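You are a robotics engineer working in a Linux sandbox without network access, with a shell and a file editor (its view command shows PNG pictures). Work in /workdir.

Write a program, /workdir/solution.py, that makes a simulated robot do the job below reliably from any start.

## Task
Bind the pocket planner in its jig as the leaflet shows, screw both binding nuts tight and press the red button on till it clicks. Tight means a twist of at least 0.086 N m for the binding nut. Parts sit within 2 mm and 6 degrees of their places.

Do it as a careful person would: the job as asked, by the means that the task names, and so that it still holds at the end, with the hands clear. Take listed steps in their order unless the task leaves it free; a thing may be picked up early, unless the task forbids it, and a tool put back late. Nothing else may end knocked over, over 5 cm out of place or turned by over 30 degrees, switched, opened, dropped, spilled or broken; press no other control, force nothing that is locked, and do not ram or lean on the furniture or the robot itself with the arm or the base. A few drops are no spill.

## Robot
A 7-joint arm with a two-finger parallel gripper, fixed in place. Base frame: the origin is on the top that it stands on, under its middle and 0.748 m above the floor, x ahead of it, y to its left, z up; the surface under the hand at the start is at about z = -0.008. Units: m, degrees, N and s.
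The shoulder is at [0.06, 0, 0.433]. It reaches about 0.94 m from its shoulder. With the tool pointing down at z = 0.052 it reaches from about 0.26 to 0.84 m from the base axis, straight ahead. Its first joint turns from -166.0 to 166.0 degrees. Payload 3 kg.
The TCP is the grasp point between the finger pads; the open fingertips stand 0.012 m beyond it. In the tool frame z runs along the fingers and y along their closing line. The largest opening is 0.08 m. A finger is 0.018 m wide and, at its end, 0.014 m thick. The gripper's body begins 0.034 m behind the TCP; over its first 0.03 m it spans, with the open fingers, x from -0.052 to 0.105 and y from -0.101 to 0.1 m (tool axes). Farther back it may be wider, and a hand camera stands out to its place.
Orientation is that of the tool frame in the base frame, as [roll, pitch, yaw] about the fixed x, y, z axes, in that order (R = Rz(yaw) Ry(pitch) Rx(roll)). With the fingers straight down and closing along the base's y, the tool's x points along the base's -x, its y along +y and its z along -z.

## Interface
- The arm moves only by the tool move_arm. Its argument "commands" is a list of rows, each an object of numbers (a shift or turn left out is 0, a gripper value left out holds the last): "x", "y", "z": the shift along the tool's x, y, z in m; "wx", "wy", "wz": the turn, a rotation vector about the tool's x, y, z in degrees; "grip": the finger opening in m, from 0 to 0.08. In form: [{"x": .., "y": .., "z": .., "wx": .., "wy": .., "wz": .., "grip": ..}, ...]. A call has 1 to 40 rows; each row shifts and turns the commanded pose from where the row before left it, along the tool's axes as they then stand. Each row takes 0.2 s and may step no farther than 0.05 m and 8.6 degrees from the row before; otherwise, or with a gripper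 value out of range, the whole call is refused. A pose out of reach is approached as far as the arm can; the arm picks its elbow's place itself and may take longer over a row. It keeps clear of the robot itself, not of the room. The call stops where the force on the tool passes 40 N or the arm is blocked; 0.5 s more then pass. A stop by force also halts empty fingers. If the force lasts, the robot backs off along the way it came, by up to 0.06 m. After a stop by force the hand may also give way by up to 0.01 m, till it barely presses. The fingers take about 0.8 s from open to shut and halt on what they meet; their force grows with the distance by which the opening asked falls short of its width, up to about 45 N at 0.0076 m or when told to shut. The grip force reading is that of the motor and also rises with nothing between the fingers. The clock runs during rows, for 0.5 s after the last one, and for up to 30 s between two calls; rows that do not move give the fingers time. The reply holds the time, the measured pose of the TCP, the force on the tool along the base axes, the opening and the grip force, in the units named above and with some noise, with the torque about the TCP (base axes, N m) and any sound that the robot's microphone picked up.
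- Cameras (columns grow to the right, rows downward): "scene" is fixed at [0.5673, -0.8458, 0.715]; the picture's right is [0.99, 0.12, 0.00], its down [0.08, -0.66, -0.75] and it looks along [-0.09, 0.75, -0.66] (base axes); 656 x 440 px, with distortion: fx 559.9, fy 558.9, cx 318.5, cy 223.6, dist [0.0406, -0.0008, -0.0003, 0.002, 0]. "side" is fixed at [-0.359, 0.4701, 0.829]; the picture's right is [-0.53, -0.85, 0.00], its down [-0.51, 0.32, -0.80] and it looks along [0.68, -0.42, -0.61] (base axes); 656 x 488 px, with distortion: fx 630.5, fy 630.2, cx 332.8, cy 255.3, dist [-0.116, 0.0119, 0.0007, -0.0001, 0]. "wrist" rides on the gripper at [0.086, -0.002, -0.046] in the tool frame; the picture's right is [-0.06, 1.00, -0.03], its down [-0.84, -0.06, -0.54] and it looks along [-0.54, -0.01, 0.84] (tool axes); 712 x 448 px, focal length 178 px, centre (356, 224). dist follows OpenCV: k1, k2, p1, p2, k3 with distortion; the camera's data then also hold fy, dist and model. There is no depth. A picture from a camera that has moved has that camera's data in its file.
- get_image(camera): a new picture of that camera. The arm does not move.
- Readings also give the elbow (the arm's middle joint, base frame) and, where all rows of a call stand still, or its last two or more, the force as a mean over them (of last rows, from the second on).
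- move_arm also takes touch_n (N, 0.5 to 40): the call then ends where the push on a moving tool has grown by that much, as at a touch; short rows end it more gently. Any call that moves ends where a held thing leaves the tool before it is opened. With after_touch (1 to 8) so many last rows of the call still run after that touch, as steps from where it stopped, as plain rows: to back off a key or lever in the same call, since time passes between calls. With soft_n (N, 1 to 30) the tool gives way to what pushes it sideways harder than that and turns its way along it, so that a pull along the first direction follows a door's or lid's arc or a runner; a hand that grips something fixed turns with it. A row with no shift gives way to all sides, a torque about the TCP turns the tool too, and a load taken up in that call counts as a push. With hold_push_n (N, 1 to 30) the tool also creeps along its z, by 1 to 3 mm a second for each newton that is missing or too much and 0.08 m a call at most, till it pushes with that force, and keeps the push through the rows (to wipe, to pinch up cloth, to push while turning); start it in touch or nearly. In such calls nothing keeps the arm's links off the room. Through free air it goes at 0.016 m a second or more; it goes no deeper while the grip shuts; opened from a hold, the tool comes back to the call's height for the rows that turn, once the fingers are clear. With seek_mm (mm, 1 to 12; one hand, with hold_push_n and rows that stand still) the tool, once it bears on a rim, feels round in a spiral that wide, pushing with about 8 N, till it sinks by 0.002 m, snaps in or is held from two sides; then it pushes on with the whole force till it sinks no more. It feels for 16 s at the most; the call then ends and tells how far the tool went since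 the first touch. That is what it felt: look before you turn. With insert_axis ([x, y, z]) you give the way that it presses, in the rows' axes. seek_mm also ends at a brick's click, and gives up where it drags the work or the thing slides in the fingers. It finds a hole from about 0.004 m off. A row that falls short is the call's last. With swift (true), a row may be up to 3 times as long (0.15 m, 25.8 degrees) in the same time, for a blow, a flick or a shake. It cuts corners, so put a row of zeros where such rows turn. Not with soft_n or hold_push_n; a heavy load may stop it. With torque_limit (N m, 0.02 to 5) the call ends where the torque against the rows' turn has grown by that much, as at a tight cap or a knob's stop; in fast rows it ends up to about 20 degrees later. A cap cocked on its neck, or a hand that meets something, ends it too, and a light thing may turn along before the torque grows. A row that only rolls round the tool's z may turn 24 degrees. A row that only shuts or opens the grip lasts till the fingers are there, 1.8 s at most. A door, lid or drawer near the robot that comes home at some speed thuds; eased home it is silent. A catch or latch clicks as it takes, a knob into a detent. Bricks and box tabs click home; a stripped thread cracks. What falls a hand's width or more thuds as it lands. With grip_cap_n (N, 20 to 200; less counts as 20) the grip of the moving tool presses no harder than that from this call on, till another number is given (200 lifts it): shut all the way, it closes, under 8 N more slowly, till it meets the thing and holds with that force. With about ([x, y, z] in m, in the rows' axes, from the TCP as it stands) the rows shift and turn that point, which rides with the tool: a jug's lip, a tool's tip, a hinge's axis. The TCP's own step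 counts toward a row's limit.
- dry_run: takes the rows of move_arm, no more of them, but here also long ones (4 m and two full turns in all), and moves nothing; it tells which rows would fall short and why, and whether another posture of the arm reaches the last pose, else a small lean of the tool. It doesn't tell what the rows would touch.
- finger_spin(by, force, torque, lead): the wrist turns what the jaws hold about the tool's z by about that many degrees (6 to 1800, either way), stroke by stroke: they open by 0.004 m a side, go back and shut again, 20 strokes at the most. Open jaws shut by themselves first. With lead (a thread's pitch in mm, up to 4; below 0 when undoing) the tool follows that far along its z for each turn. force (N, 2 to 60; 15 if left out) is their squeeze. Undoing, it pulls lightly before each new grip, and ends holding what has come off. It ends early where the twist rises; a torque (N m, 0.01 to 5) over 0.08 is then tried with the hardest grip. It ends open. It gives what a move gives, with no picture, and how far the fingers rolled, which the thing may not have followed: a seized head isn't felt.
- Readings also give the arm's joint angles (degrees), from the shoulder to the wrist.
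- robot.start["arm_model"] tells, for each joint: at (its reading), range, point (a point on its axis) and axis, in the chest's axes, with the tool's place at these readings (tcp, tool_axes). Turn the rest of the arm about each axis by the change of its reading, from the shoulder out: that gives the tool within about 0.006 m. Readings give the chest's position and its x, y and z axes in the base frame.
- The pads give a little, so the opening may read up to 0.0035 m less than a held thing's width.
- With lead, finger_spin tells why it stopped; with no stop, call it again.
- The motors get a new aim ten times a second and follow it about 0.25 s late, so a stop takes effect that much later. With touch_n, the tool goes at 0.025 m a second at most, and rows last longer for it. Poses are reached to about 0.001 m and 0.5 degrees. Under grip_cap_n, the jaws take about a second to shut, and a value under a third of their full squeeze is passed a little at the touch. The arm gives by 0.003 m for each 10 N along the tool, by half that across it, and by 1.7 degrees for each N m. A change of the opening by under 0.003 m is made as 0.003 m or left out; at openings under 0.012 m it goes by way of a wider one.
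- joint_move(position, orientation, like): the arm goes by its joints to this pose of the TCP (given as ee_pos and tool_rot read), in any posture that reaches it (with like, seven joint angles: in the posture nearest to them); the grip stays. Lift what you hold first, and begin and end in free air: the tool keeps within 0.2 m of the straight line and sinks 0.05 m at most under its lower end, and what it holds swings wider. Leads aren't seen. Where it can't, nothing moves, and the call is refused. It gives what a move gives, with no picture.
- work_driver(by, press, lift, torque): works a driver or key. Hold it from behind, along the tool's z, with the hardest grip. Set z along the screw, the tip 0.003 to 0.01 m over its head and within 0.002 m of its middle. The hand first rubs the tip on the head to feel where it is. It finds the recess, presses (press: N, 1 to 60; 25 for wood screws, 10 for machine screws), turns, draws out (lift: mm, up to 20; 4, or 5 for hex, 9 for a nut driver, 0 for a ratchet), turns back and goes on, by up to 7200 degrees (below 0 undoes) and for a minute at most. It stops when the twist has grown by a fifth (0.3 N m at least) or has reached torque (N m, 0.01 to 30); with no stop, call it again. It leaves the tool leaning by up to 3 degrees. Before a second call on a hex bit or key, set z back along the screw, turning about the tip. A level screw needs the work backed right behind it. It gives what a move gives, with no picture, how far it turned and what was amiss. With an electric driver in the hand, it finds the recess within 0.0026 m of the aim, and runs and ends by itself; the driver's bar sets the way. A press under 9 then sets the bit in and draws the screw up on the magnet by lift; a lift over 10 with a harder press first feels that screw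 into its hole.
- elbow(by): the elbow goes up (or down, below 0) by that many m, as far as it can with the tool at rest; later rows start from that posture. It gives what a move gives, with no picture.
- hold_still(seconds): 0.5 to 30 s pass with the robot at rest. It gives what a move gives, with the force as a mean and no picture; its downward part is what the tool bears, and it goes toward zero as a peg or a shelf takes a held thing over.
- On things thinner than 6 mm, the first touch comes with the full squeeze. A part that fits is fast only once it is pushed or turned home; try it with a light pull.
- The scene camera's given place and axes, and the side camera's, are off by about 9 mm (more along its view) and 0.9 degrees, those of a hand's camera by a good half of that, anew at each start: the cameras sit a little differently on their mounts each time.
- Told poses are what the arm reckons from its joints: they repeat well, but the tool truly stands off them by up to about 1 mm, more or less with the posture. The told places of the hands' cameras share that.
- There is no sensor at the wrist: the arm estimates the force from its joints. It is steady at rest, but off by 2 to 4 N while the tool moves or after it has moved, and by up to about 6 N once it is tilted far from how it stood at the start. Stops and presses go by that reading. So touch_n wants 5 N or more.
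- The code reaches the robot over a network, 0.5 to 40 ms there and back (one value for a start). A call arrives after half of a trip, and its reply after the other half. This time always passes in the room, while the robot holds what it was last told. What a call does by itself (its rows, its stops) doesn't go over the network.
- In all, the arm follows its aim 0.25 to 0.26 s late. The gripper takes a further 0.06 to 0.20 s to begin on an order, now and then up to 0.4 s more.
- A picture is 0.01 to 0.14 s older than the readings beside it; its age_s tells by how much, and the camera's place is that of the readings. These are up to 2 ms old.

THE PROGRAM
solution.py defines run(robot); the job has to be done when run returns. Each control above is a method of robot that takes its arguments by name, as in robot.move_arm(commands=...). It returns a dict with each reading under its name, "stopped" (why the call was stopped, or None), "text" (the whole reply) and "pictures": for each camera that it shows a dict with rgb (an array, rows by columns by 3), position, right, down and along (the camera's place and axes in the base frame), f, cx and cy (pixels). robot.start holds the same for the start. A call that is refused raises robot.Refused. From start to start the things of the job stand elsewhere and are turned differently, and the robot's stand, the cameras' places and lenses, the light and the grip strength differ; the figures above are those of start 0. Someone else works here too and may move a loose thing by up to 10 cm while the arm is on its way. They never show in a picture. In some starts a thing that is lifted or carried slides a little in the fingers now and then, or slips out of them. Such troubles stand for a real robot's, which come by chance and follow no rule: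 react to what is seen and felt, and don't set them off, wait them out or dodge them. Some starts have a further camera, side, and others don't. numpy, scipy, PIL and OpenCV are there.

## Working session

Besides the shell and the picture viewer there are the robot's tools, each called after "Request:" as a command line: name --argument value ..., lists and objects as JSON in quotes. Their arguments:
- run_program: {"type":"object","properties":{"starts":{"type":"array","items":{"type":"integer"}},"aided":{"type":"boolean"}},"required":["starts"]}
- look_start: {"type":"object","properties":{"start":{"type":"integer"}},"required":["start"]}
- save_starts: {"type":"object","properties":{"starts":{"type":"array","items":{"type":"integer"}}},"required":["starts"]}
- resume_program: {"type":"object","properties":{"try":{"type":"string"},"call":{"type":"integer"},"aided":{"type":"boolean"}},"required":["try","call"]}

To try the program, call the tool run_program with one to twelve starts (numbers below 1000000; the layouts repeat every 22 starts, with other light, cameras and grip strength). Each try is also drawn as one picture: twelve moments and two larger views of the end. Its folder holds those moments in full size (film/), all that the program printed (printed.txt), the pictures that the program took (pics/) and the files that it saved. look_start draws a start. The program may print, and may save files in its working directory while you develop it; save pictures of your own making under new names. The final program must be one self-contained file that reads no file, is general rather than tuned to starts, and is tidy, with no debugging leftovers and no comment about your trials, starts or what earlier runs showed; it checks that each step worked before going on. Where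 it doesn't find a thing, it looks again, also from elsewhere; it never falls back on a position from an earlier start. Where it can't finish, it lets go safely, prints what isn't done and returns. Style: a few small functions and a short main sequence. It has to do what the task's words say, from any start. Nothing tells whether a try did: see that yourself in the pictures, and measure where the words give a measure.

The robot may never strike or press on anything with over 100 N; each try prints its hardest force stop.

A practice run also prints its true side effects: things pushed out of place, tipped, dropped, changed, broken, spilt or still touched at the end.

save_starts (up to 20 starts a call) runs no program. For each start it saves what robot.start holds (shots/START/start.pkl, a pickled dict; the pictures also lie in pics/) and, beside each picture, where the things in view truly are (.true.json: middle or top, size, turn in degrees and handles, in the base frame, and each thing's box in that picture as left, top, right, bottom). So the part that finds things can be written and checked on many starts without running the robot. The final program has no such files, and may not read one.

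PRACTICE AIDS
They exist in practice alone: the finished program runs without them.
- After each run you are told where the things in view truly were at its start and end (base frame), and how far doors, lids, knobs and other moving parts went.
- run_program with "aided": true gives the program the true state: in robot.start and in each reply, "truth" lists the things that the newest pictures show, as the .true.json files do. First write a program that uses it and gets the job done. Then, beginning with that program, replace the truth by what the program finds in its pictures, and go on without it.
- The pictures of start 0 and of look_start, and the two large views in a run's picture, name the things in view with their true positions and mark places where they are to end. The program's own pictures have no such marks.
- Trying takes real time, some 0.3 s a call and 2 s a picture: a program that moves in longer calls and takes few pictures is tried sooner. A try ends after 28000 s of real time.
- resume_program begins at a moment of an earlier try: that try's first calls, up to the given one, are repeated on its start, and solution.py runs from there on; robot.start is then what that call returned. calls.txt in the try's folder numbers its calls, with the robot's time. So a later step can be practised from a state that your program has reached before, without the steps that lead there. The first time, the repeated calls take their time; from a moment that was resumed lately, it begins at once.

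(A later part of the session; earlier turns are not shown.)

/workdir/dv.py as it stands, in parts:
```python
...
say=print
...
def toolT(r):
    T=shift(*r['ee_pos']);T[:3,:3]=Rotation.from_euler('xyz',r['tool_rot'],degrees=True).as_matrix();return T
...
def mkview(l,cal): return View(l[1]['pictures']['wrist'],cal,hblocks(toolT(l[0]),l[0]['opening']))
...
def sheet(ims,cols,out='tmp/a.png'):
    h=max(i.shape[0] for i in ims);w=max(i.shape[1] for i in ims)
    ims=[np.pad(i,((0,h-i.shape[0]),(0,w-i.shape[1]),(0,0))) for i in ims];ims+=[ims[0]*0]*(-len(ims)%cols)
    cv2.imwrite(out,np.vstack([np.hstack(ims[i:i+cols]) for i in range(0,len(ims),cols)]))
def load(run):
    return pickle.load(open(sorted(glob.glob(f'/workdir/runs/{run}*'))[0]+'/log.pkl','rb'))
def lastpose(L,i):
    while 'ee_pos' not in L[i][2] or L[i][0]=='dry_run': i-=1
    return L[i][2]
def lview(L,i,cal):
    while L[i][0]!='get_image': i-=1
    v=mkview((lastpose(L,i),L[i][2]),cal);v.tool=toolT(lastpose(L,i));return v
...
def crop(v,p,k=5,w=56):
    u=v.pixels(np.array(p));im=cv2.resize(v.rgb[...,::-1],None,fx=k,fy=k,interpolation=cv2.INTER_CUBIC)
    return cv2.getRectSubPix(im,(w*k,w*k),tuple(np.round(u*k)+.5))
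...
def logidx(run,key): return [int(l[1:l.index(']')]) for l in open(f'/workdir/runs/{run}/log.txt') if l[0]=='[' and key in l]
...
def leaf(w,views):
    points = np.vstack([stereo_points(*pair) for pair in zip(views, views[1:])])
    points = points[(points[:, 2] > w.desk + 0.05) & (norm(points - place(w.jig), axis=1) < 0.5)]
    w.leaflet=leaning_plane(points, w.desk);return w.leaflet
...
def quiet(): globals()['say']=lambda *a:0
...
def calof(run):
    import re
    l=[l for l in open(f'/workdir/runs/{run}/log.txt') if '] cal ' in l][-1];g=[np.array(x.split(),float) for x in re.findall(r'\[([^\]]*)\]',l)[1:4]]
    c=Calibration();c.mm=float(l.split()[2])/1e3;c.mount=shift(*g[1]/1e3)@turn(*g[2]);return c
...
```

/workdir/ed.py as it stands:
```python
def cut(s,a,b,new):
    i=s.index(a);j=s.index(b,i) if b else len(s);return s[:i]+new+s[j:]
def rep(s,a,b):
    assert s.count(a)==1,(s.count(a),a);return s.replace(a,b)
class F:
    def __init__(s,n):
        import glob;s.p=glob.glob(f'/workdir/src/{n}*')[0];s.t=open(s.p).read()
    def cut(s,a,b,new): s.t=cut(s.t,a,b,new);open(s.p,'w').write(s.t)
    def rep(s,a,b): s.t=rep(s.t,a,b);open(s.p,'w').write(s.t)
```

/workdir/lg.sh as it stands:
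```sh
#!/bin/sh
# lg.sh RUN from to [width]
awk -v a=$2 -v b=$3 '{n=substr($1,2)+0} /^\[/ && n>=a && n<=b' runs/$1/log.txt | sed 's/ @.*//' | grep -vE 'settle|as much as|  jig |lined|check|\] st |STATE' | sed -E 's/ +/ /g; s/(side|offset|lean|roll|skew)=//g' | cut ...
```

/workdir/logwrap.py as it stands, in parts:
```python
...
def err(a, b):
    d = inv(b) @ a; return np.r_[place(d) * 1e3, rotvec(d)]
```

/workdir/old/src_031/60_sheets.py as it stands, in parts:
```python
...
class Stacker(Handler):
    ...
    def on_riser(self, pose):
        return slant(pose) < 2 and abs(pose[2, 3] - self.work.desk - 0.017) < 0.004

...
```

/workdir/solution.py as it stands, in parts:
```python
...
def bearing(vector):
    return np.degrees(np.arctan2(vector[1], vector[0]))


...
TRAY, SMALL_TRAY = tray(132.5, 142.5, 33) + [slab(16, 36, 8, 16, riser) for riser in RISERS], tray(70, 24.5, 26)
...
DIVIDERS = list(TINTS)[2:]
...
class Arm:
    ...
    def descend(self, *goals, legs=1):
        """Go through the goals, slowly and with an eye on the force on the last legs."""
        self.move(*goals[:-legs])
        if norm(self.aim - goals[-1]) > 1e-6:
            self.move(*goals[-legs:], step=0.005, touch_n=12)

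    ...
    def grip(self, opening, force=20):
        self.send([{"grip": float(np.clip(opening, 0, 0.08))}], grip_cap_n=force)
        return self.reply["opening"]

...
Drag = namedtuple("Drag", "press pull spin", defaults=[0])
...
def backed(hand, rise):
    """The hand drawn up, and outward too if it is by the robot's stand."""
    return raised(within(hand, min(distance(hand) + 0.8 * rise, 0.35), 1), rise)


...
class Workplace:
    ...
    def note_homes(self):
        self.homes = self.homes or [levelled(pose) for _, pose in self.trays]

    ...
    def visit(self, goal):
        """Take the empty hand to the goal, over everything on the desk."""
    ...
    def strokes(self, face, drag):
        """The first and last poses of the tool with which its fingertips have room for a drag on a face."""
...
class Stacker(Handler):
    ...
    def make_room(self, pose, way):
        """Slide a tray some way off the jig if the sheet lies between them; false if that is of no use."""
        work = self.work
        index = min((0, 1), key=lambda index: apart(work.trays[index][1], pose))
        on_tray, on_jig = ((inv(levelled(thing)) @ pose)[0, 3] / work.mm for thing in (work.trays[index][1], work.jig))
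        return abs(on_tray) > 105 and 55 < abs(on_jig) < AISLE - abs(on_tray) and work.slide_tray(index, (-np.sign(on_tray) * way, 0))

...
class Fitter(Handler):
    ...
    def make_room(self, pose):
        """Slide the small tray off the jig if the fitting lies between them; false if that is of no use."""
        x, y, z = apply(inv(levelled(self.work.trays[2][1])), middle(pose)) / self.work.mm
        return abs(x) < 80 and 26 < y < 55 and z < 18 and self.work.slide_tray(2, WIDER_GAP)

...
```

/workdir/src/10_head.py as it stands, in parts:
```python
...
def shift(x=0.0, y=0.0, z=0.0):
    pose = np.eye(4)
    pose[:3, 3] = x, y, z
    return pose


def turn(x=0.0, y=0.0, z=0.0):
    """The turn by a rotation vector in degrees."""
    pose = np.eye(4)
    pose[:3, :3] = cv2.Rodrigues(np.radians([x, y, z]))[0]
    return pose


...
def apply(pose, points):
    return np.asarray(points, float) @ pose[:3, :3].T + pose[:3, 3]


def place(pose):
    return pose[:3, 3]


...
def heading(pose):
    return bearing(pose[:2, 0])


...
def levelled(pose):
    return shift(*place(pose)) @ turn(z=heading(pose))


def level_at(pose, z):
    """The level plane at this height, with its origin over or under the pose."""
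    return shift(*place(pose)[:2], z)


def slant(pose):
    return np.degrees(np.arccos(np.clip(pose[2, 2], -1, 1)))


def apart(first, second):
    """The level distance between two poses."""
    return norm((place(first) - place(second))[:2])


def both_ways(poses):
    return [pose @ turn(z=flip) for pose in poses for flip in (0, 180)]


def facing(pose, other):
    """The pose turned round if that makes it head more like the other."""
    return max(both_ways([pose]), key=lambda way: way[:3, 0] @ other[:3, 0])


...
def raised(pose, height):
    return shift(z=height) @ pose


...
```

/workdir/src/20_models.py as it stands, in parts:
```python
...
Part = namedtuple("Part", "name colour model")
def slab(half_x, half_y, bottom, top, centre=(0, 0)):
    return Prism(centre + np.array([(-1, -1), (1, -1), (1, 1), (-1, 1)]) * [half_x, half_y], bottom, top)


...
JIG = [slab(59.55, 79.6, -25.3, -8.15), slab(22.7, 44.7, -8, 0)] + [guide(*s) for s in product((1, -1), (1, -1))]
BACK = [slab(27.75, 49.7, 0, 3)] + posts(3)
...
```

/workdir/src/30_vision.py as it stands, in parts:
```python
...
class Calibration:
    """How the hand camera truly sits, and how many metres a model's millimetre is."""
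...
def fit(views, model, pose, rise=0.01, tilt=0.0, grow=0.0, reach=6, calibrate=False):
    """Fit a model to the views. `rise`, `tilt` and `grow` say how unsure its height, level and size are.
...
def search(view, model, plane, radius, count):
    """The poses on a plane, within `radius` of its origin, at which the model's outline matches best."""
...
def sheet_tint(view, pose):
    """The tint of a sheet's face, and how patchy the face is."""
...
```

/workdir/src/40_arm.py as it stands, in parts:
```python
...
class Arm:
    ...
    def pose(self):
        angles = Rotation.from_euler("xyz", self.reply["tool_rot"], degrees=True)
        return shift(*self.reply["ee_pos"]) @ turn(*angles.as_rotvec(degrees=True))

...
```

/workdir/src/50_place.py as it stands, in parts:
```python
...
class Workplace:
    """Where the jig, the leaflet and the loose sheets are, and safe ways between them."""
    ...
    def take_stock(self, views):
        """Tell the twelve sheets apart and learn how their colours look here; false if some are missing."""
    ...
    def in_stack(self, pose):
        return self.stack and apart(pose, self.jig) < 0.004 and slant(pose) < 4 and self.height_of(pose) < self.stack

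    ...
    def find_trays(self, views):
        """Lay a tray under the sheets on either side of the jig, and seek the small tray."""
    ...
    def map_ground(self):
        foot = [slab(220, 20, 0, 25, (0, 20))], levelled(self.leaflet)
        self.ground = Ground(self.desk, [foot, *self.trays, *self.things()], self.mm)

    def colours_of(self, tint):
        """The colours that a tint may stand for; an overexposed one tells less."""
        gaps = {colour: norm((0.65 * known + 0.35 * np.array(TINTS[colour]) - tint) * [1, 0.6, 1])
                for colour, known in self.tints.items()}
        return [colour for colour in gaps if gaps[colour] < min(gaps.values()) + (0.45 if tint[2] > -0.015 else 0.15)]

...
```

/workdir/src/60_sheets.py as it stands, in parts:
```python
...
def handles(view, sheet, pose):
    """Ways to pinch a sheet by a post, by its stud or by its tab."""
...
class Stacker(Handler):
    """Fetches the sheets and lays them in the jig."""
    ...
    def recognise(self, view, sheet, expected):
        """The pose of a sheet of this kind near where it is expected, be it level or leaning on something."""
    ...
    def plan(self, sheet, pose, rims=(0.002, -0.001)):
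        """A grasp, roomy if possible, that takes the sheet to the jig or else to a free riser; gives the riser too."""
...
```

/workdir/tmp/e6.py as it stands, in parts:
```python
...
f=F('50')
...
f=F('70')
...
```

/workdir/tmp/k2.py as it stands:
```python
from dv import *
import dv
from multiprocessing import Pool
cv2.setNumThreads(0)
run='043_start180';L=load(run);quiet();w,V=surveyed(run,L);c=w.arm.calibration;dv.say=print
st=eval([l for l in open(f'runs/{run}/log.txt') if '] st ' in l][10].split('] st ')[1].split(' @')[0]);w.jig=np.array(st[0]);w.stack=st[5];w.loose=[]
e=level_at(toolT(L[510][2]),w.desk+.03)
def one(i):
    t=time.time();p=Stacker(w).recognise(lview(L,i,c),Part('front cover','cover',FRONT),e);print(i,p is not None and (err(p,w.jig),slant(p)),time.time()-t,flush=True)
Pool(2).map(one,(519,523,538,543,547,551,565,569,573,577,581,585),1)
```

```bash
cd /workdir && export PYTHONPATH=$PYTHONPATH:.:tmp && python3 - <<'E'
from ed import F
F('60').rep('''        planes += [level_at(expected, work.desk + 0.02) @ turn(z=heading(work.jig) + yaw) @ turn(y=tilt) @ shift(z=z)
                   for z, tilt, yaw in product((0, 0.02, -0.02, 0.04, -0.04), (22, 45, 68), range(0, 360, 45))]
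''','''        for tilts in (22, 45), (70,):
            planes += [level_at(expected, work.desk + 0.02) @ turn(z=heading(work.jig) + yaw) @ turn(y=tilt) @ shift(z=z)
                       for z, tilt, yaw in product((0, 0.02, -0.02, 0.04, -0.04), tilts, range(0, 360, 45))]
''')
F('60').rep('''            return patchy < 0.3 and sheet.colour in work.colours_of(tint) and not known
''','''            return patchy < 0.3 and sheet.colour in work.colours_of(tint) and not known and pose[2, 3] > work.desk - 0.02
''')
F('60').rep('''                found = max((fit([view], sheet.model, pose, tilt=10) for pose in both_ways([rough.pose])), key=quality)
''','''                sides = [rough.pose, rough.pose @ turn(y=180)] if sheet.model is BACK else [rough.pose]
                found = max((fit([view], sheet.model, pose, tilt=10) for pose in both_ways(sides)), key=quality)
''')
E
cat > tmp/k3.py <<'E'
from dv import *
import dv
from multiprocessing import Pool
cv2.setNumThreads(0)
S=[s for s in pickle.load(open('tmp/steep.pkl','rb')) if 'back' in s[2]['name']]
def one(run):
    L=load(run);quiet()
    c=calof(run)
    class A: calibration=c
    w=Workplace(A);i=logidx(run,'stock')[0];V=[lview(L,k,c) for k in [k for k in range(i) if L[k][0]=='get_image'][-9:]]
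    import re
    l=[l for l in open(f'runs/{run}/log.txt') if '] cal ' in l][-1];p=np.array(re.findall(r'\[([^\]]*)\]',l)[1].split(),float)/1e3
    w.jig=max((fit(V[:2],JIG,g,rise=0) for g in search(V[0],JIG,shift(*p),.02,3)),key=quality).pose
    leaf(w,V[6:9]);w.jig=facing(w.jig,w.leaflet);assert w.take_stock(V[6:]);w.find_trays(V)
    k=logidx(run,'TROUBLE')[0];e=level_at(toolT(lastpose(L,k-1)),w.desk+.03)
    ims=[];msg=[];dv.say=lambda *a:msg.append(a[1:]);P=[]
    for s in S:
        if s[0]!=run: continue
        v=mkview(s[4],c);t=time.time();p=Stacker(w).recognise(v,Part('back cover','cover',BACK),e)
        print(run,s[1],msg[-1],p is not None and (((place(p)-s[2]['centre'])*1e3).round(),round(slant(p))),round(time.time()-t),round(1e3*norm((s[2]['centre']-place(e))[:2])),flush=True)
        ims.append(crop(v,s[2]['centre'],1,160));P.append(p)
    pickle.dump((w.jig,w.leaflet,w.loose,w.trays,w.tints,c.mm,c.mount,P,e),open(f'tmp/B_{run}.pkl','wb'))
    return ims
sheet(sum(Pool(2).map(one,sorted({s[0] for s in S}),1),[]),8)
E
timeout 570 python3 tmp/k3.py
```

```text
036_start82 260 (126, []) False 24 78
037_start88 63 (126, []) False 27 65
036_start82 264 (126, []) False 24 78
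037_start88 67 (126, []) False 38 65
036_start82 268 (67, [(105, 60, 65)]) (array([17.,  2., -3.]), 69) 21 78
037_start88 71 (126, []) False 26 65
036_start82 272 (126, []) False 31 78
037_start88 75 (126, []) False 25 65
036_start82 286 (115, [(120, 55, 85)]) (array([21.,  2., -2.]), 85) 33 78
037_start88 87 (120, [(150, 45, 95)]) (array([19.,  5.,  4.]), 98) 23 65
036_start82 290 (42, [(105, 50, 60)]) (array([ 25.,   0., -11.]), 64) 11 78
037_start88 91 (126, []) False 25 65
036_start82 304 (98, [(105, 55, 65)]) (array([18.,  2., -5.]), 68) 30 78
037_start88 103 (126, []) False 27 65
036_start82 308 (90, [(125, 50, 80)]) (array([28., -2., -8.]), 82) 24 78
037_start88 107 (126, []) False 26 65
039_start130 67 (126, []) False 46 93
039_start130 71 (126, []) False 36 93
039_start130 75 (126, []) False 21 93
039_start130 79 (126, []) False 31 93
039_start130 93 (126, []) False 22 93
039_start130 97 (32, [(115, 70, 25)]) (array([  5., -22.,  24.]), 29) 12 93
039_start130 101 (126, []) False 43 93
039_start130 105 (126, []) False 35 93
```

View /workdir/tmp/a.png

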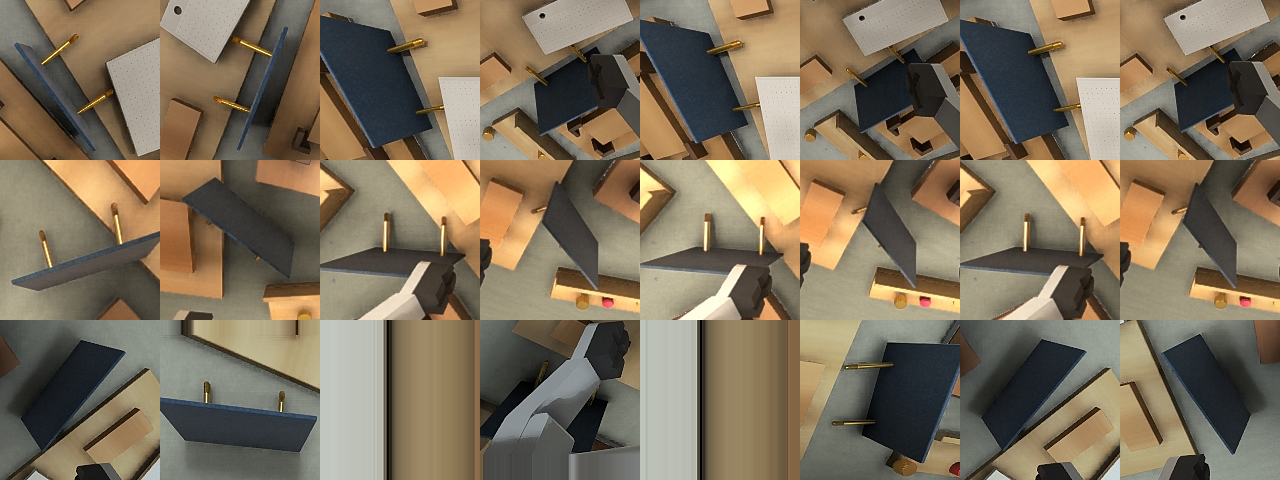

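```bash
cd /workdir && export PYTHONPATH=$PYTHONPATH:.:tmp && cat > tmp/k4.py <<'E'
from dv import *
import dv
from multiprocessing import Pool
cv2.setNumThreads(0)
S=[s for s in pickle.load(open('tmp/steep.pkl','rb')) if 'back' in s[2]['name']]
def getw(run):
    class A: calibration=Calibration()
    w=Workplace(A);c=A.calibration
    w.jig,w.leaflet,w.loose,w.trays,w.tints,c.mm,c.mount,P,e=pickle.load(open(f'tmp/B_{run}.pkl','rb'));return w,c,e
def one(s):
    w,c,e=getw(s[0]);v=mkview(s[4],c);t=time.time()
    def alike(p):
        tint,patchy=sheet_tint(v,p);return patchy<.3 and 'cover' in w.colours_of(tint)
    F=[]
    for z in (0,0.008):
        edges=search(v,[slab(1.5,49.7,0,55)],level_at(e,w.desk+z),0.14,30)
        G=[g@shift(z=.028)@turn(y=-100) for g in both_ways(edges)]
        F+=[fit([v],BACK,g,tilt=10,reach=8) for g in G if alike(g)]
    F=sorted([f for f in F if alike(f.pose)],key=lambda f:-f.whole)
    print(s[0],s[1],len(F),round(time.time()-t),[(round(f.body,2).item(),round(f.detail,2).item(),round(f.whole,2).item(),round(1e3*norm(apply(f.pose,(0,0,.021))-s[2]['centre'])),round(slant(f.pose))) for f in F[:3]],flush=True)
if __name__=='__main__': Pool(2).map(one,S,1)
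E
timeout 570 python3 tmp/k4.py | sort
```

```text
036_start82 260 12 1 [(0.0, 0.72, 0.72, 14, 93), (0.0, 0.57, 0.57, 47, 95), (0.78, 0.44, 0.57, 3, 91)]
036_start82 264 15 1 [(1.0, 0.37, 0.6, 12, 86), (0.85, 0.38, 0.55, 43, 94), (0.85, 0.37, 0.55, 43, 93)]
036_start82 268 11 1 [(0.0, 0.92, 0.92, 38, 97), (0.0, 0.92, 0.92, 38, 97), (0.94, 0.5, 0.69, 1, 85)]
036_start82 272 5 0 [(0.0, 0.92, 0.92, 48, 101), (1.0, 0.5, 0.68, 1, 84), (0.0, 0.42, 0.42, 70, 96)]
036_start82 286 15 1 [(0.0, 0.91, 0.91, 38, 97), (0.0, 0.91, 0.91, 38, 97), (0.0, 0.9, 0.9, 38, 97)]
036_start82 290 3 0 [(0.0, 0.43, 0.43, 54, 89), (0.7, 0.12, 0.3, 62, 90), (0.0, 0.27, 0.27, 40, 100)]
036_start82 304 13 1 [(0.0, 0.88, 0.88, 38, 96), (0.0, 0.87, 0.87, 38, 96), (0.97, 0.51, 0.71, 1, 85)]
036_start82 308 1 0 [(0.0, 0.45, 0.45, 56, 91)]
037_start88 103 9 1 [(0.56, 0.36, 0.46, 14, 100), (0.0, 0.41, 0.41, 120, 93), (0.0, 0.38, 0.38, 114, 99)]
037_start88 107 9 1 [(0.0, 0.89, 0.89, 2, 99), (0.87, 0.17, 0.47, 38, 82), (0.42, 0.33, 0.37, 56, 89)]
037_start88 63 18 1 [(0.0, 0.8, 0.8, 1, 98), (0.0, 0.8, 0.8, 1, 98), (0.0, 0.52, 0.52, 167, 101)]
037_start88 67 28 1 [(0.0, 0.8, 0.8, 2, 99), (0.0, 0.63, 0.63, 106, 99), (0.0, 0.61, 0.61, 108, 96)]
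037_start88 71 14 1 [(0.0, 0.41, 0.41, 115, 100), (0.0, 0.41, 0.41, 23, 95), (0.0, 0.4, 0.4, 123, 94)]
037_start88 75 9 1 [(0.0, 0.93, 0.93, 1, 99), (0.0, 0.93, 0.93, 1, 99), (0.91, 0.1, 0.46, 39, 81)]
037_start88 87 4 0 [(0.0, 0.71, 0.71, 117, 92), (0.0, 0.69, 0.69, 120, 91), (0.0, 0.54, 0.54, 32, 99)]
037_start88 91 12 1 [(0.0, 0.92, 0.92, 2, 99), (0.0, 0.91, 0.91, 2, 99), (0.91, 0.22, 0.52, 38, 81)]
039_start130 101 39 1 [(0.0, 0.97, 0.97, 2, 101), (0.0, 0.97, 0.97, 2, 101), (0.0, 0.6, 0.6, 8, 109)]
039_start130 105 28 1 [(0.0, 0.89, 0.89, 3, 101), (0.0, 0.89, 0.89, 3, 101), (0.0, 0.66, 0.66, 6, 101)]
039_start130 67 46 1 [(0.0, 0.94, 0.94, 2, 101), (0.0, 0.94, 0.94, 2, 101), (0.0, 0.56, 0.56, 7, 112)]
039_start130 71 32 1 [(0.0, 0.77, 0.77, 3, 102), (0.0, 0.76, 0.76, 3, 102), (0.0, 0.67, 0.67, 233, 111)]
039_start130 75 0 0 []
039_start130 79 65 1 [(0.0, 0.67, 0.67, 65, 100), (0.65, 0.19, 0.4, 39, 87), (0.0, 0.39, 0.39, 53, 100)]
039_start130 93 0 0 []
039_start130 97 51 1 [(0.0, 0.78, 0.78, 26, 87), (0.97, 0.57, 0.74, 1, 101), (0.0, 0.67, 0.67, 34, 91)]
```

```bash
cd /workdir && export PYTHONPATH=$PYTHONPATH:.:tmp && cp old/src_043/60_sheets.py src/60_sheets.py && python3 - <<'E'
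from ed import F
F('30').rep('''    if (inv(pose) @ view.pose)[2, 3] < 0:
        pose = pose @ turn(x=180)
        model = [prism._replace(bottom=-prism.top, top=-prism.bottom) for prism in reversed(model)]
''','''    prisms = list(enumerate(model))[::-1]
    if (inv(pose) @ view.pose)[2, 3] < 0:
        pose = pose @ turn(x=180)
        prisms = [(number, prism._replace(bottom=-prism.top, top=-prism.bottom)) for number, prism in prisms[::-1]]
''')
F('30').rep("for number, prism in reversed(list(enumerate(model))):","for number, prism in prisms:")
F('60').cut('''    def recognise(self''','''        planes = [levelled(expected)]''','''    def may_be(self, view, sheet, expected, pose):
        """Whether the view has the sheet's colour at a pose, and no other sheet is known to lie there."""
        work, (tint, patchy) = self.work, sheet_tint(view, pose)
        others = [other for colour, other in work.loose if other is not expected and colour != "cover" and work.on_riser(other)]
        known = any(apart(pose, other) < 0.01 for other in others) or work.in_stack(pose)
        return patchy < 0.3 and sheet.colour in work.colours_of(tint) and not known and pose[2, 3] > work.desk - 0.02

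    def see_standing(self, view, sheet, expected):
        """The pose of a sheet that stands on a long edge near where it is expected, or None."""
        alike, fits = partial(self.may_be, view, sheet, expected), []
        for height in 55, 63, 71:
            edges = search(view, [slab(1.5, 49.7, 0, 0)], level_at(expected, self.work.desk + height * self.work.mm), 0.14, 30)
            guesses = [edge @ turn(y=-tilt) @ shift(-0.028) for edge in both_ways(edges) for tilt in (70, 100)]
            fits += [fit([view], sheet.model[:1], guess, tilt=10, reach=8) for guess in filter(alike, guesses)]
        found = max((found for found in fits if found.body > 0.75 and alike(found.pose)), key=quality, default=None)
        say('    standing', len(fits), found and (found.body, slant(found.pose)))
        return found and found.pose

    def see_lying(self, view, sheet, expected):
        """The pose of a sheet near where it is expected, be it level or leaning on something, or None."""
        work, alike, fits = self.work, partial(self.may_be, view, sheet, expected), []
''')
F('60').rep('''        if (pose := self.recognise(view, sheet, expected)) is None:
            return None
''','''        pose = self.see_lying(view, sheet, expected)
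        if pose is None and (pose := self.see_standing(view, sheet, expected)) is None:
            return None
''')
F('60').rep('''            guesses = both_ways([pose] + [raised(levelled(pose), z) for z in (0, -0.006, 0.006)])
''','''            others = [pose @ turn(y=180)] if slant(pose) > 72 else [raised(levelled(pose), z) for z in (0, -0.006, 0.006)]
            guesses = both_ways([pose, *others])
''')
E
cat > tmp/k5.py <<'E'
from k4 import *
import dv
def one(s):
    w,c,e=getw(s[0]);v=mkview(s[4],c);t=time.time();msg=[];dv.say=lambda *a:msg.append(a[1:])
    sh=Part('back cover','cover',BACK)
    p=Stacker(w).see_standing(v,sh,e)
    r=None
    if p is not None:
        V=[mkview(x[4],c) for x in S if x[0]==s[0]][:2]+[v]
        f=max((fit(V,BACK,g,tilt=15,reach=8) for g in both_ways([p,p@turn(y=180)])),key=quality)
        r=(round(f.body,2).item(),round(f.detail,2).item(),round(1e3*norm(apply(f.pose,(0,0,.021))-s[2]['centre'])),round(slant(f.pose)))
        if r[2]<4: pickle.dump(f.pose,open(f'tmp/P_{s[0]}.pkl','wb'))
    print(s[0],s[1],msg[0][0],np.round(msg[0][1] or 0,2),round(time.time()-t),r,flush=True)
Pool(2).map(one,S,1)
E
timeout 570 python3 tmp/k5.py | sort; sed -i 's/\.recognise(/.see_standing(/' tmp/k2.py; python3 tmp/k2.py
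```

```text
036_start82 260 34 [  0.86 100.67] 1 (0.53, 0.32, 38, 100)
036_start82 264 43 0 1 None
036_start82 268 33 [ 0.9  95.01] 1 (0.84, 0.42, 2, 84)
036_start82 272 28 [ 0.91 85.28] 1 (0.88, 0.42, 2, 84)
036_start82 286 44 [ 0.93 94.99] 1 (0.85, 0.38, 2, 84)
036_start82 290 17 0 1 None
036_start82 304 40 [ 0.91 94.92] 1 (0.81, 0.42, 2, 84)
036_start82 308 10 0 1 None
037_start88 103 34 0 1 None
037_start88 107 38 [ 0.88 98.36] 1 (0.88, 0.59, 1, 98)
037_start88 63 52 [ 0.93 98.04] 1 (0.88, 0.58, 1, 98)
037_start88 67 85 0 1 None
037_start88 71 41 [ 0.78 79.9 ] 1 (0.37, 0.28, 105, 102)
037_start88 75 34 [ 0.9  98.69] 1 (0.88, 0.61, 1, 98)
037_start88 87 13 [ 0.79 92.04] 1 (0.47, 0.21, 103, 93)
037_start88 91 36 [ 0.91 98.63] 1 (0.88, 0.56, 1, 98)
039_start130 101 123 [ 0.97 79.18] 2 (0.88, 0.93, 2, 100)
039_start130 105 109 [ 0.89 79.27] 2 (0.83, 1.0, 2, 102)
039_start130 67 137 [  0.94 100.84] 2 (0.87, 0.91, 2, 100)
039_start130 71 100 [  1.   100.18] 1 (0.96, 0.95, 2, 100)
039_start130 75 0 0 1 None
039_start130 79 235 [ 0.84 98.55] 2 (0.25, 0.14, 56, 99)
039_start130 93 0 0 1 None
039_start130 97 180 [  0.93 101.07] 2 (0.78, 0.45, 2, 100)
    standing 33 (np.float64(0.9751552795031055), np.float64(65.52747046982996))
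523 (array([-35.02,   4.57,  18.1 ,  -0.11, -65.53,  -0.31]), np.float64(65.52747046982996)) 0.8363978862762451
    standing 48 (np.float64(0.8509316770186336), np.float64(65.09654964852336))
519 (array([-35.31,   8.52,  13.81,  -1.17, -65.09,   0.65]), np.float64(65.09654964852336)) 0.9238278865814209
    standing 16 None
543 False 0.7245268821716309
    standing 112 (np.float64(0.8012422360248447), np.float64(67.58112027055721))
538 (array([-103.8 ,   40.57,  -23.56,    2.82,  -67.55,   -4.87]), np.float64(67.58112027055721)) 1.4199328422546387
    standing 57 (np.float64(1.0), np.float64(67.98509248935794))
547 (array([  92.2 ,   -8.3 ,   -8.18,  -97.68,   -0.2 , -144.61]), np.float64(67.98509248935794)) 0.9924583435058594
    standing 35 (np.float64(0.7701863354037267), np.float64(82.8524318505169))
551 (array([-62.01,   9.96,  12.08,  -0.01, -82.85,   0.55]), np.float64(82.8524318505169)) 0.8573884963989258
    standing 79 (np.float64(0.9254658385093167), np.float64(65.59802480944683))
565 (array([-34.93,   5.58,  18.32,  -0.14, -65.6 ,  -0.26]), np.float64(65.59802480944683)) 1.1394648551940918
    standing 82 (np.float64(0.7622950819672131), np.float64(57.57794772953456))
569 (array([-30.62, -12.17,  -2.34,  10.19, -56.69,  -5.1 ]), np.float64(57.57794772953456)) 1.1390986442565918
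    standing 73 (np.float64(0.7888198757763976), np.float64(64.82549473713897))
573 (array([-34.91,   7.9 ,  15.21,  -1.02, -64.82,   0.09]), np.float64(64.82549473713897)) 1.0550715923309326
    standing 69 (np.float64(0.7950819672131147), np.float64(56.717100125433426))
577 (array([-30.64,  -2.07,  -0.9 ,   3.94, -56.58,  -2.24]), np.float64(56.717100125433426)) 1.083993673324585
    standing 52 (np.float64(0.8385093167701864), np.float64(64.8847431929362))
581 (array([-35.94,   9.91,  12.22,  -1.29, -64.87,   0.77]), np.float64(64.8847431929362)) 0.9575710296630859
    standing 37 (np.float64(0.9751552795031055), np.float64(65.45007012222675))
585 (array([-34.62,   4.51,  18.31,  -0.16, -65.45,  -0.3 ]), np.float64(65.45007012222675)) 0.862783670425415
```

```bash
cd /workdir && export PYTHONPATH=$PYTHONPATH:.:tmp && sed -i 's/if found.body > 0.75 and alike/if found.body > 0.8 and alike/' src/60_sheets.py && cat > tmp/k6.py <<'E'
from k4 import *
for run in sorted({s[0] for s in S}):
    w,c,e=getw(run);p=pickle.load(open(f'tmp/P_{run}.pkl','rb'))
    w.loose.remove(next(x for x in w.loose if x[0]=='cover')) if 0 else None
    k=[i for i,x in enumerate(w.loose) if x[0]=='cover'][0];w.loose.pop(k)
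    w.map_ground();w.can_reach=lambda h:True;w.can_carry=lambda h,g:True
    st=Stacker(w);sh=Part('back cover','cover',BACK);st.handles=handles(None,sh,p)
    print(run,err(p,w.jig),st.plan(sh,p))
E
python3 tmp/k6.py
```

```text
036_start82 [-78.25 -11.24  -0.94  -3.32 -84.37  -3.36] None
037_start88 [ -52.83 -113.55    5.33   53.15  -85.29   38.94] None
039_start130 [-100.01  -94.99    2.03   16.91 -101.11   13.7 ] None
```

```bash
cd /workdir && export PYTHONPATH=$PYTHONPATH:.:tmp && python3 - <<'E'
from ed import F
F('50').rep('''    def view_of(self''','''    def topple(self, pose):
        """Push over a sheet that stands on a long edge, so that it falls on its back."""
        level = level_at(pose, pose[2, 3] + 0.012) @ turn(z=bearing(pose[:3, 2]))
        for hand, end in islice(self.strokes(level, Drag((30, 0), (-58, 0))), 1):
            say('  drag topple', slant(pose))
            self.visit(backed(hand, 0.06))
            self.arm.grip(0)
            self.arm.descend(raised(hand, 0.03), hand, end, backed(end, 0.05), legs=3)

    def view_of(self''')
F('60').rep('''        """Make room round a sheet that can't be pinched, or drag it to where there is some."""
        self.work.note_homes()
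        way = next(self.slides, 0)
        if way and self.make_room(pose, way):
''','''        """Lay flat a sheet that can't be pinched, or make room round it, or drag it to where there is some."""
        self.work.note_homes()
        if slant(pose) > 72:
            self.work.topple(pose)
        elif (way := next(self.slides, 0)) and self.make_room(pose, way):
''')
E
cat > mkresume.py <<'E'
import sys,pickle,glob,numpy as np
jig,leaf,loose,trays,tints,mm,mount,P,e=pickle.load(open(f'tmp/B_{sys.argv[1]}.pkl','rb'))
k=[i for i,x in enumerate(loose) if x[0]=='cover'][0];loose.pop(k);loose.insert(0,('cover',e))
s=''.join(open(f).read() for f in sorted(glob.glob('src/*.py')))
s+=f'''
def _survey(self):
    A=np.array
    self.jig,self.leaflet=A({jig.tolist()}),A({leaf.tolist()})
    self.loose=[(c,A(p)) for c,p in {[(c,p.tolist()) for c,p in loose]}]
    self.trays=list(zip((TRAY,TRAY,SMALL_TRAY),A({[p.tolist() for m,p in trays]})))
    self.tints={{c:A(t) for c,t in {[(c,t.tolist()) for c,t in tints.items()]}}}
    self.arm.calibration.mm,self.arm.calibration.mount={float(mm)},A({mount.tolist()})
    return DIVIDERS
Workplace.survey=_survey
_steps=steps
steps=lambda w,o: list(_steps(w,o))[:1]
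'''+open('logwrap.py').read()
open('solution.py','w').write(s)
E
for r in 036_start82 037_start88 039_start130; do grep -m1 TROUBLE runs/$r/log.txt; done; sed -n 54,64p runs/039_start130/calls.txt | cut -c1-100;  sed -n 50,58p runs/037_start88/calls.txt | cut -c1-100; python3 mkresume.py 039_start130
```

```text
[48] TROUBLE it slipped out of the fingers @4.0m cpu 0.7m
[52] TROUBLE dropped @3.5m cpu 0.6m
[56] TROUBLE dropped @3.1m cpu 0.5m
54 104.1 s move_arm
55 106.4 s move_arm
56 108.4 s hold_still
57 110.5 s hold_still
58 111.2 s move_arm
59 112.5 s move_arm
60 113.9 s joint_move
61 115.2 s move_arm
62 115.3 s get_image
63 116.3 s move_arm
64 117.4 s move_arm
50 102.7 s move_arm
51 105.8 s move_arm
52 107.8 s hold_still
53 109.8 s hold_still
54 110.5 s move_arm
55 111.8 s move_arm
56 114.8 s joint_move
57 116.2 s move_arm
58 116.2 s get_image
```

Request:
resume_program --try "039_start130" --call 61

```text
start 130: the program ran to its end; ended at 296 s after 93 calls; force stops 0; side effects: none; picture: runs/044_start130/film.png
truly, at the start (base frame, m): binding jig middle [0.323, 0.322, 0.016], turned -88.0 degrees; back cover middle [0.14, 0.463, 0.029], turned -47.0 degrees; page block middle [0.306, 0.695, 0.017], turned 114.0 degrees; pink divider middle [0.406, -0.002, 0.016], turned 119.0 degrees; page block middle [0.317, 0.612, 0.017], turned 120.0 degrees; purple divider middle [0.249, 0.037, 0.016], turned -69.0 degrees; page block middle [0.33, 0.523, 0.017], turned 106.0 degrees; green divider middle [0.219, 0.114, 0.016], turned -73.0 degrees; page block middle [0.272, -0.046, 0.017], turned -56.0 degrees; yellow divider middle [0.355, 0.158, 0.016], turned 87.0 degrees; page block middle [0.189, 0.592, 0.017], turned -63.0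 degrees; orange divider middle [0.38, 0.073, 0.016], turned -64.0 degrees; front cover middle [0.175, 0.683, 0.018], turned -77.0 degrees; binding nut middle [0.16, 0.346, 0.014], turned 46.0 degrees; binding nut middle [0.164, 0.23, 0.014], turned -134.0 degrees; cover button middle [0.172, 0.268, 0.013], turned 12.0 degrees
truly, at the end (base frame, m): binding jig middle [0.323, 0.322, 0.016], turned -88.0 degrees; back cover middle [0.323, 0.322, 0.048], turned -89.0 degrees; page block middle [0.306, 0.695, 0.017], turned 114.0 degrees; pink divider middle [0.406, -0.002, 0.016], turned 119.0 degrees; page block middle [0.317, 0.612, 0.017], turned 120.0 degrees; purple divider middle [0.249, 0.037, 0.016], turned -69.0 degrees; page block middle [0.33, 0.523, 0.017], turned 106.0 degrees; green divider middle [0.219, 0.114, 0.016], turned -73.0 degrees; page block middle [0.272, -0.046, 0.017], turned -56.0 degrees; yellow divider middle [0.355, 0.158, 0.016], turned 87.0 degrees; page block middle [0.189, 0.592, 0.017], turned -63.0 degrees; orange divider middle [0.38, 0.073, 0.016], turned -64.0 degrees; front cover middle [0.175, 0.683, 0.018], turned -77.0 degrees; binding nut middle [0.16, 0.346, 0.014], turned 46.0 degrees; binding nut middle [0.164, 0.23, 0.014], turned -134.0 degrees; cover button middle [0.172, 0.268, 0.013], turned 12.0 degrees
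The planner is bound.
```

```bash
cd /workdir && ./lg.sh 044_start130 0 200 | grep -v tray; python3 mkresume.py 037_start88
```

```text
[1] == back cover
[6] recognise 86 []
[6] standing 115 (np.float64(0.9711538461538461), np.float64(56.677677471096))
[14] measure [-9.34 5.39 1.34 -0.04 2.3 -1.41] 0.4167 0.2606
[18] recognise 86 []
[18] standing 88 (np.float64(0.9813664596273292), np.float64(100.1996185073413))
[26] measure [ 0.19 -0.19 0.25 0.07 0.16 0.23] 0.824 0.8333
[26] drag topple 100
[37] recognise 0 [(155, 25, 25)]
[43] measure [-0.7 0.36 -1.04 0.22 -0.17 -0.32] 0.9679 0.7064
[45] plan Grasp(spot=(-19, -30, 18), width=5, -135, 0, 0) 2 r 0.43 tilt [25.95 0.07] z 12.23 ROUGH
[51] hover [-0.12 -0.65 1.33 0.18 0.39 0.01] 0.9798 0.8013
[56] held [-1.38 -0.2 1.19 -0.19 0.97 0.62] 0.7927 0.7255
[66] recognise 0 [(170, 0, 0), (165, 0, 0)]
[68] plan Grasp(spot=(0, 0, 0), width=56, -90, 0, 0) 2 r 0.5291 tilt [ 0.05 -0.14] z 16.1 
[74] hover [ 0.19 0.37 0.1 0.1 -0.08 -0.1 ] 1 0.75
[79] held [ 0.18 0.11 -0.12 0.24 0. -0.02] 0.8509 0.9545
[86] held [-0.29 0.26 0.44 -0.05 0.04 0.01] 0.9825 0.8906
[87] lower left 0.327 height 0.9231
[88] held [ 0.2 -0.48 -0.24 -0. 0.05 -0. ] 0.9035 0.9231
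[88] down [ 0.02 -0.05 0.67 -0.06 0.27 -0.24]
[92] colours ['cover']
[94] END
```

Request:
resume_program --try "037_start88" --call 57

```text
start 88: the program ran to its end; ended at 209 s after 51 calls; force stops 0; side effects: none; picture: runs/045_start88/film.png
truly, at the start (base frame, m): binding jig middle [0.551, -0.026, 0.008], turned 133.0 degrees; back cover middle [0.308, -0.072, 0.025], turned 53.0 degrees; page block middle [0.743, -0.358, 0.011], turned 9.0 degrees; pink divider middle [0.805, -0.226, 0.009], turned 124.0 degrees; page block middle [0.387, 0.143, 0.011], turned -52.0 degrees; purple divider middle [0.721, -0.189, 0.009], turned 145.0 degrees; page block middle [0.457, 0.074, 0.011], turned -54.0 degrees; green divider middle [0.646, -0.143, 0.009], turned 151.0 degrees; page block middle [0.32, 0.198, 0.011], turned -53.0 degrees; yellow divider middle [0.654, -0.32, 0.009], turned 175.0 degrees; page block middle [0.214, 0.089, 0.011], turned -51.0 degrees; orange divider middle [0.573, -0.269, 0.009], turned 143.0 degrees; front cover middle [0.282, 0.034, 0.012], turned 122.0 degrees; binding nut middle [0.403, -0.189, 0.005], turned 105.0 degrees; binding nut middle [0.479, -0.206, 0.005], turned 70.0 degrees; cover button middle [0.435, -0.199, 0.004], turned 133.0 degrees
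truly, at the end (base frame, m): binding jig middle [0.551, -0.026, 0.008], turned 133.0 degrees; back cover middle [0.55, -0.026, 0.04], turned -47.0 degrees; page block middle [0.743, -0.358, 0.011], turned 9.0 degrees; pink divider middle [0.805, -0.226, 0.009], turned 124.0 degrees; page block middle [0.387, 0.143, 0.011], turned -52.0 degrees; purple divider middle [0.721, -0.189, 0.009], turned 145.0 degrees; page block middle [0.457, 0.074, 0.011], turned -54.0 degrees; green divider middle [0.646, -0.143, 0.009], turned 151.0 degrees; page block middle [0.32, 0.198, 0.011], turned -53.0 degrees; yellow divider middle [0.654, -0.32, 0.009], turned 175.0 degrees; page block middle [0.214, 0.089, 0.011], turned -51.0 degrees; orange divider middle [0.573, -0.269, 0.009], turned 143.0 degrees; front cover middle [0.282, 0.034, 0.012], turned 122.0 degrees; binding nut middle [0.403, -0.189, 0.005], turned 105.0 degrees; binding nut middle [0.479, -0.206, 0.005], turned 70.0 degrees; cover button middle [0.435, -0.199, 0.004], turned 133.0 degrees
The planner is bound.
```

```bash
cd /workdir && ./lg.sh 045_start88 0 200 | grep -v tray; python3 mkresume.py 036_start82; sed -n 46,56p runs/036_start82/calls.txt
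```

```text
[1] == back cover
[6] recognise 86 []
[6] standing 51 (np.float64(0.9254658385093167), np.float64(98.03373277644666))
[12] measure [ 0.29 -0.03 -0.12 -0. -0.09 0.01] 0.8912 0.4161
[12] drag topple 98.12
[23] recognise 2 [(150, 25, 15)]
[27] measure [ 0.24 -0.28 -1.04 -0.38 -0.29 0.13] 0.8964 0.7034
[29] plan Grasp(spot=(0, -12, 0), width=56, -90, 0, 0) 2 r 0.4049 tilt [16.68 9.98] z 16.49 
[35] hover [ 0.13 -0.21 0.37 -0.11 0.38 -0. ] 0.9143 0.7751
[40] held [-0.95 -0.08 -0.34 -0.41 0.18 0.03] 0.9714 0.7959
[44] held [ 0.21 -0.42 -0.25 -0.02 0.03 0.02] 0.9528 0.6633
[45] lower left -0.2222 height 0.2454
[46] held [-0.54 0.48 0.12 0.09 -0.06 -0.02] 0.8868 0.6875
[46] down [-0.66 0.16 0.36 0.15 0.22 0.15]
[50] colours ['cover']
[52] END
46 100.4 s move_arm
47 102.5 s move_arm
48 104.5 s hold_still
49 106.6 s hold_still
50 107.5 s move_arm
51 108.8 s move_arm
52 108.8 s get_image
53 110.6 s move_arm
54 111.7 s move_arm
55 113.5 s joint_move
56 114.8 s move_arm
```

Request:
resume_program --try "036_start82" --call 51

```text
start 82: the program ran to its end; ended at 232 s after 82 calls; force stops 0; side effects: none; picture: runs/046_start82/film.png
truly, at the start (base frame, m): binding jig middle [0.35, 0.378, 0.007], turned 8.0 degrees; back cover middle [0.212, 0.276, 0.029], turned 10.0 degrees; page block middle [0.029, 0.403, 0.009], turned -20.0 degrees; pink divider middle [0.699, 0.398, 0.008], turned 163.0 degrees; page block middle [0.696, 0.257, 0.009], turned -17.0 degrees; purple divider middle [0.603, 0.255, 0.008], turned -18.0 degrees; page block middle [0.213, 0.408, 0.009], turned -8.0 degrees; green divider middle [0.608, 0.401, 0.008], turned -13.0 degrees; page block middle [0.031, 0.26, 0.009], turned -10.0 degrees; yellow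 divider middle [0.504, 0.263, 0.008], turned 10.0 degrees; page block middle [0.125, 0.267, 0.009], turned 10.0 degrees; orange divider middle [0.514, 0.406, 0.008], turned -9.0 degrees; front cover middle [0.12, 0.406, 0.011], turned -9.0 degrees; binding nut middle [0.308, 0.193, -0.004], turned -166.0 degrees; binding nut middle [0.38, 0.244, 0.004], turned -37.0 degrees; cover button middle [0.419, 0.233, 0.003], turned 162.0 degrees
truly, at the end (base frame, m): binding jig middle [0.35, 0.378, 0.007], turned 8.0 degrees; back cover middle [0.35, 0.378, 0.04], turned 8.0 degrees; page block middle [0.029, 0.403, 0.009], turned -20.0 degrees; pink divider middle [0.699, 0.398, 0.008], turned 163.0 degrees; page block middle [0.696, 0.257, 0.009], turned -17.0 degrees; purple divider middle [0.603, 0.255, 0.008], turned -18.0 degrees; page block middle [0.213, 0.408, 0.009], turned -8.0 degrees; green divider middle [0.608, 0.401, 0.008], turned -13.0 degrees; page block middle [0.031, 0.26, 0.009], turned -10.0 degrees; yellow divider middle [0.504, 0.263, 0.008], turned 10.0 degrees; page block middle [0.125, 0.267, 0.009], turned 10.0 degrees; orange divider middle [0.514, 0.406, 0.008], turned -9.0 degrees; front cover middle [0.12, 0.406, 0.011], turned -9.0 degrees; binding nut middle [0.308, 0.193, -0.004], turned -166.0 degrees; binding nut middle [0.38, 0.244, 0.004], turned -37.0 degrees; cover button middle [0.419, 0.233, 0.003], turned 162.0 degrees
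The planner is bound.
```

```bash
cd /workdir && ./lg.sh 046_start82 0 200 | grep -v tray | head -50; ./lg.sh 043_start180 294 400 | grep -v tray | cut -c1-120 | head -40
```

```text
[1] == back cover
[6] recognise 35 [(135, 45, 35)]
[10] measure [-0.94 -0.07 -0.41 0.21 -0.55 -0.12] 0.9083 0.6188
[13] plan Grasp(spot=(-19, -30, 18), width=5, 0, 0, 0) 2 r 0.4119 tilt [35.07 -0. ] z 17.01 ROUGH
[19] hover [-0.05 -0.34 0.55 0.19 0.17 -0.01] 0.9561 0.6095
[21] blocked 13.56
[27] recognise 1 [(150, 0, 35)]
[31] measure [-0.32 -0.03 -0.23 0.2 0.27 -0.13] 0.9231 0.5829
[33] plan Grasp(spot=(-19, 30, 18), width=5, 0, -20, 0) 2 r 0.4119 tilt [34.6 0.11] z 17.3 ROUGH
[39] hover [-0.5 0.14 -0.47 -0.05 -0.85 0.09] 0.9384 0.6503
[44] held [-0.01 -0.36 0.43 -0.12 -0.01 -0.2 ] 0.9416 0.6638
[54] recognise 0 [(170, 0, 0), (165, 0, 0)]
[56] plan Grasp(spot=(0, 0, 0), width=56, -90, 0, 0) 2 r 0.3077 tilt [-0.18 -0.28] z 17.93 
[62] hover [-0.14 -0.58 -1.07 -0.01 -0.08 -0.01] 1 0.875
[67] held [-0.1 -0.45 -0.88 0.25 -0.21 0.1 ] 0.9554 0.8523
[73] held [-0.52 -0.13 -0.06 -0.07 0.04 -0.06] 0.9107 0.8953
[74] lower left 0.9322 height 0.0612
[76] lower left 0.4322 height -0.4413
[77] held [ 0.26 0.18 0.4 -0.16 -0.06 0.04] 0.9107 0.8605
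[77] down [-0.47 0.28 -0.04 -0.06 -0.03 -0.34]
[81] colours ['cover']
[83] END
[294] colours ['page']
[294] == yellow divider
[299] recognise 0 [(185, 0, 0)]
[301] plan Grasp(spot=(0, 23, 0), width=56, -90, 20, 0) 4 r 0.8036 tilt [ 0. -5.99] z 13.02 
[301] drag ((0, 0), (10, 10), 0) to [10.26 41.03 -2.72 -6. 0. -0. ] tilt [-0.03 0.01] z 15.67
[302] stroke 30 180
[316] recognise 0 [(175, 10, 0)]
[318] plan Grasp(spot=(0, 42, 0), width=56, -90, 20, -4) 4 r 0.8145 tilt [0. 0.] z 14.59 ROUGH
[318] drag ((0, 0), (0, 30), 0) to [-15.39 46.16 -1.58 0. 0. 0. ] tilt [-0.19 0.25] z 16.13
[319] stroke 30 180
[333] recognise 0 [(175, 25, 5)]
[339] measure [-0.62 0.24 -0.86 0.13 0.11 -0.1 ] 0.9454 0.9236
[341] plan Grasp(spot=(0, 42, 0), width=56, -90, 20, -4) 4 r 0.8186 tilt [0. 0.] z 14.59 ROUGH
[341] drag ((0, -38), (-15, 15), 0) to [-15.39 15.39 0.85 0. 0. 0. ] tilt [ 0.2 -7.09] z 13.77
[342] stroke 30 180
[356] recognise 0 [(175, 20, 0)]
[362] measure [-0.78 -0.02 -0.63 -0.12 0.19 0.18] 0.9508 0.9097
[364] plan Grasp(spot=(0, 23, 0), width=56, -90, 20, -4) 4 r 0.8114 tilt [0. 0.] z 14.59 
[364] drag ((0, 0), (10, 0), 0) to [10.26 0. -0.65 0. 0. 0. ] tilt [-0.21 -0.13] z 15.23
[365] stroke 30 180
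[379] recognise 0 [(190, 5, 0), (185, 5, 0)]
[381] plan Grasp(spot=(0, 42, 0), width=56, -90, 20, -4) 2 r 0.8148 tilt [-0.1 -0.04] z 15.23 ROUGH
[387] hover [-0.92 0.27 -0.06 -0.22 0.39 0. ] 0.9836 1
[392] held [-0.01 -0.33 -0.69 0.06 -0.28 0.29] 1 1
```

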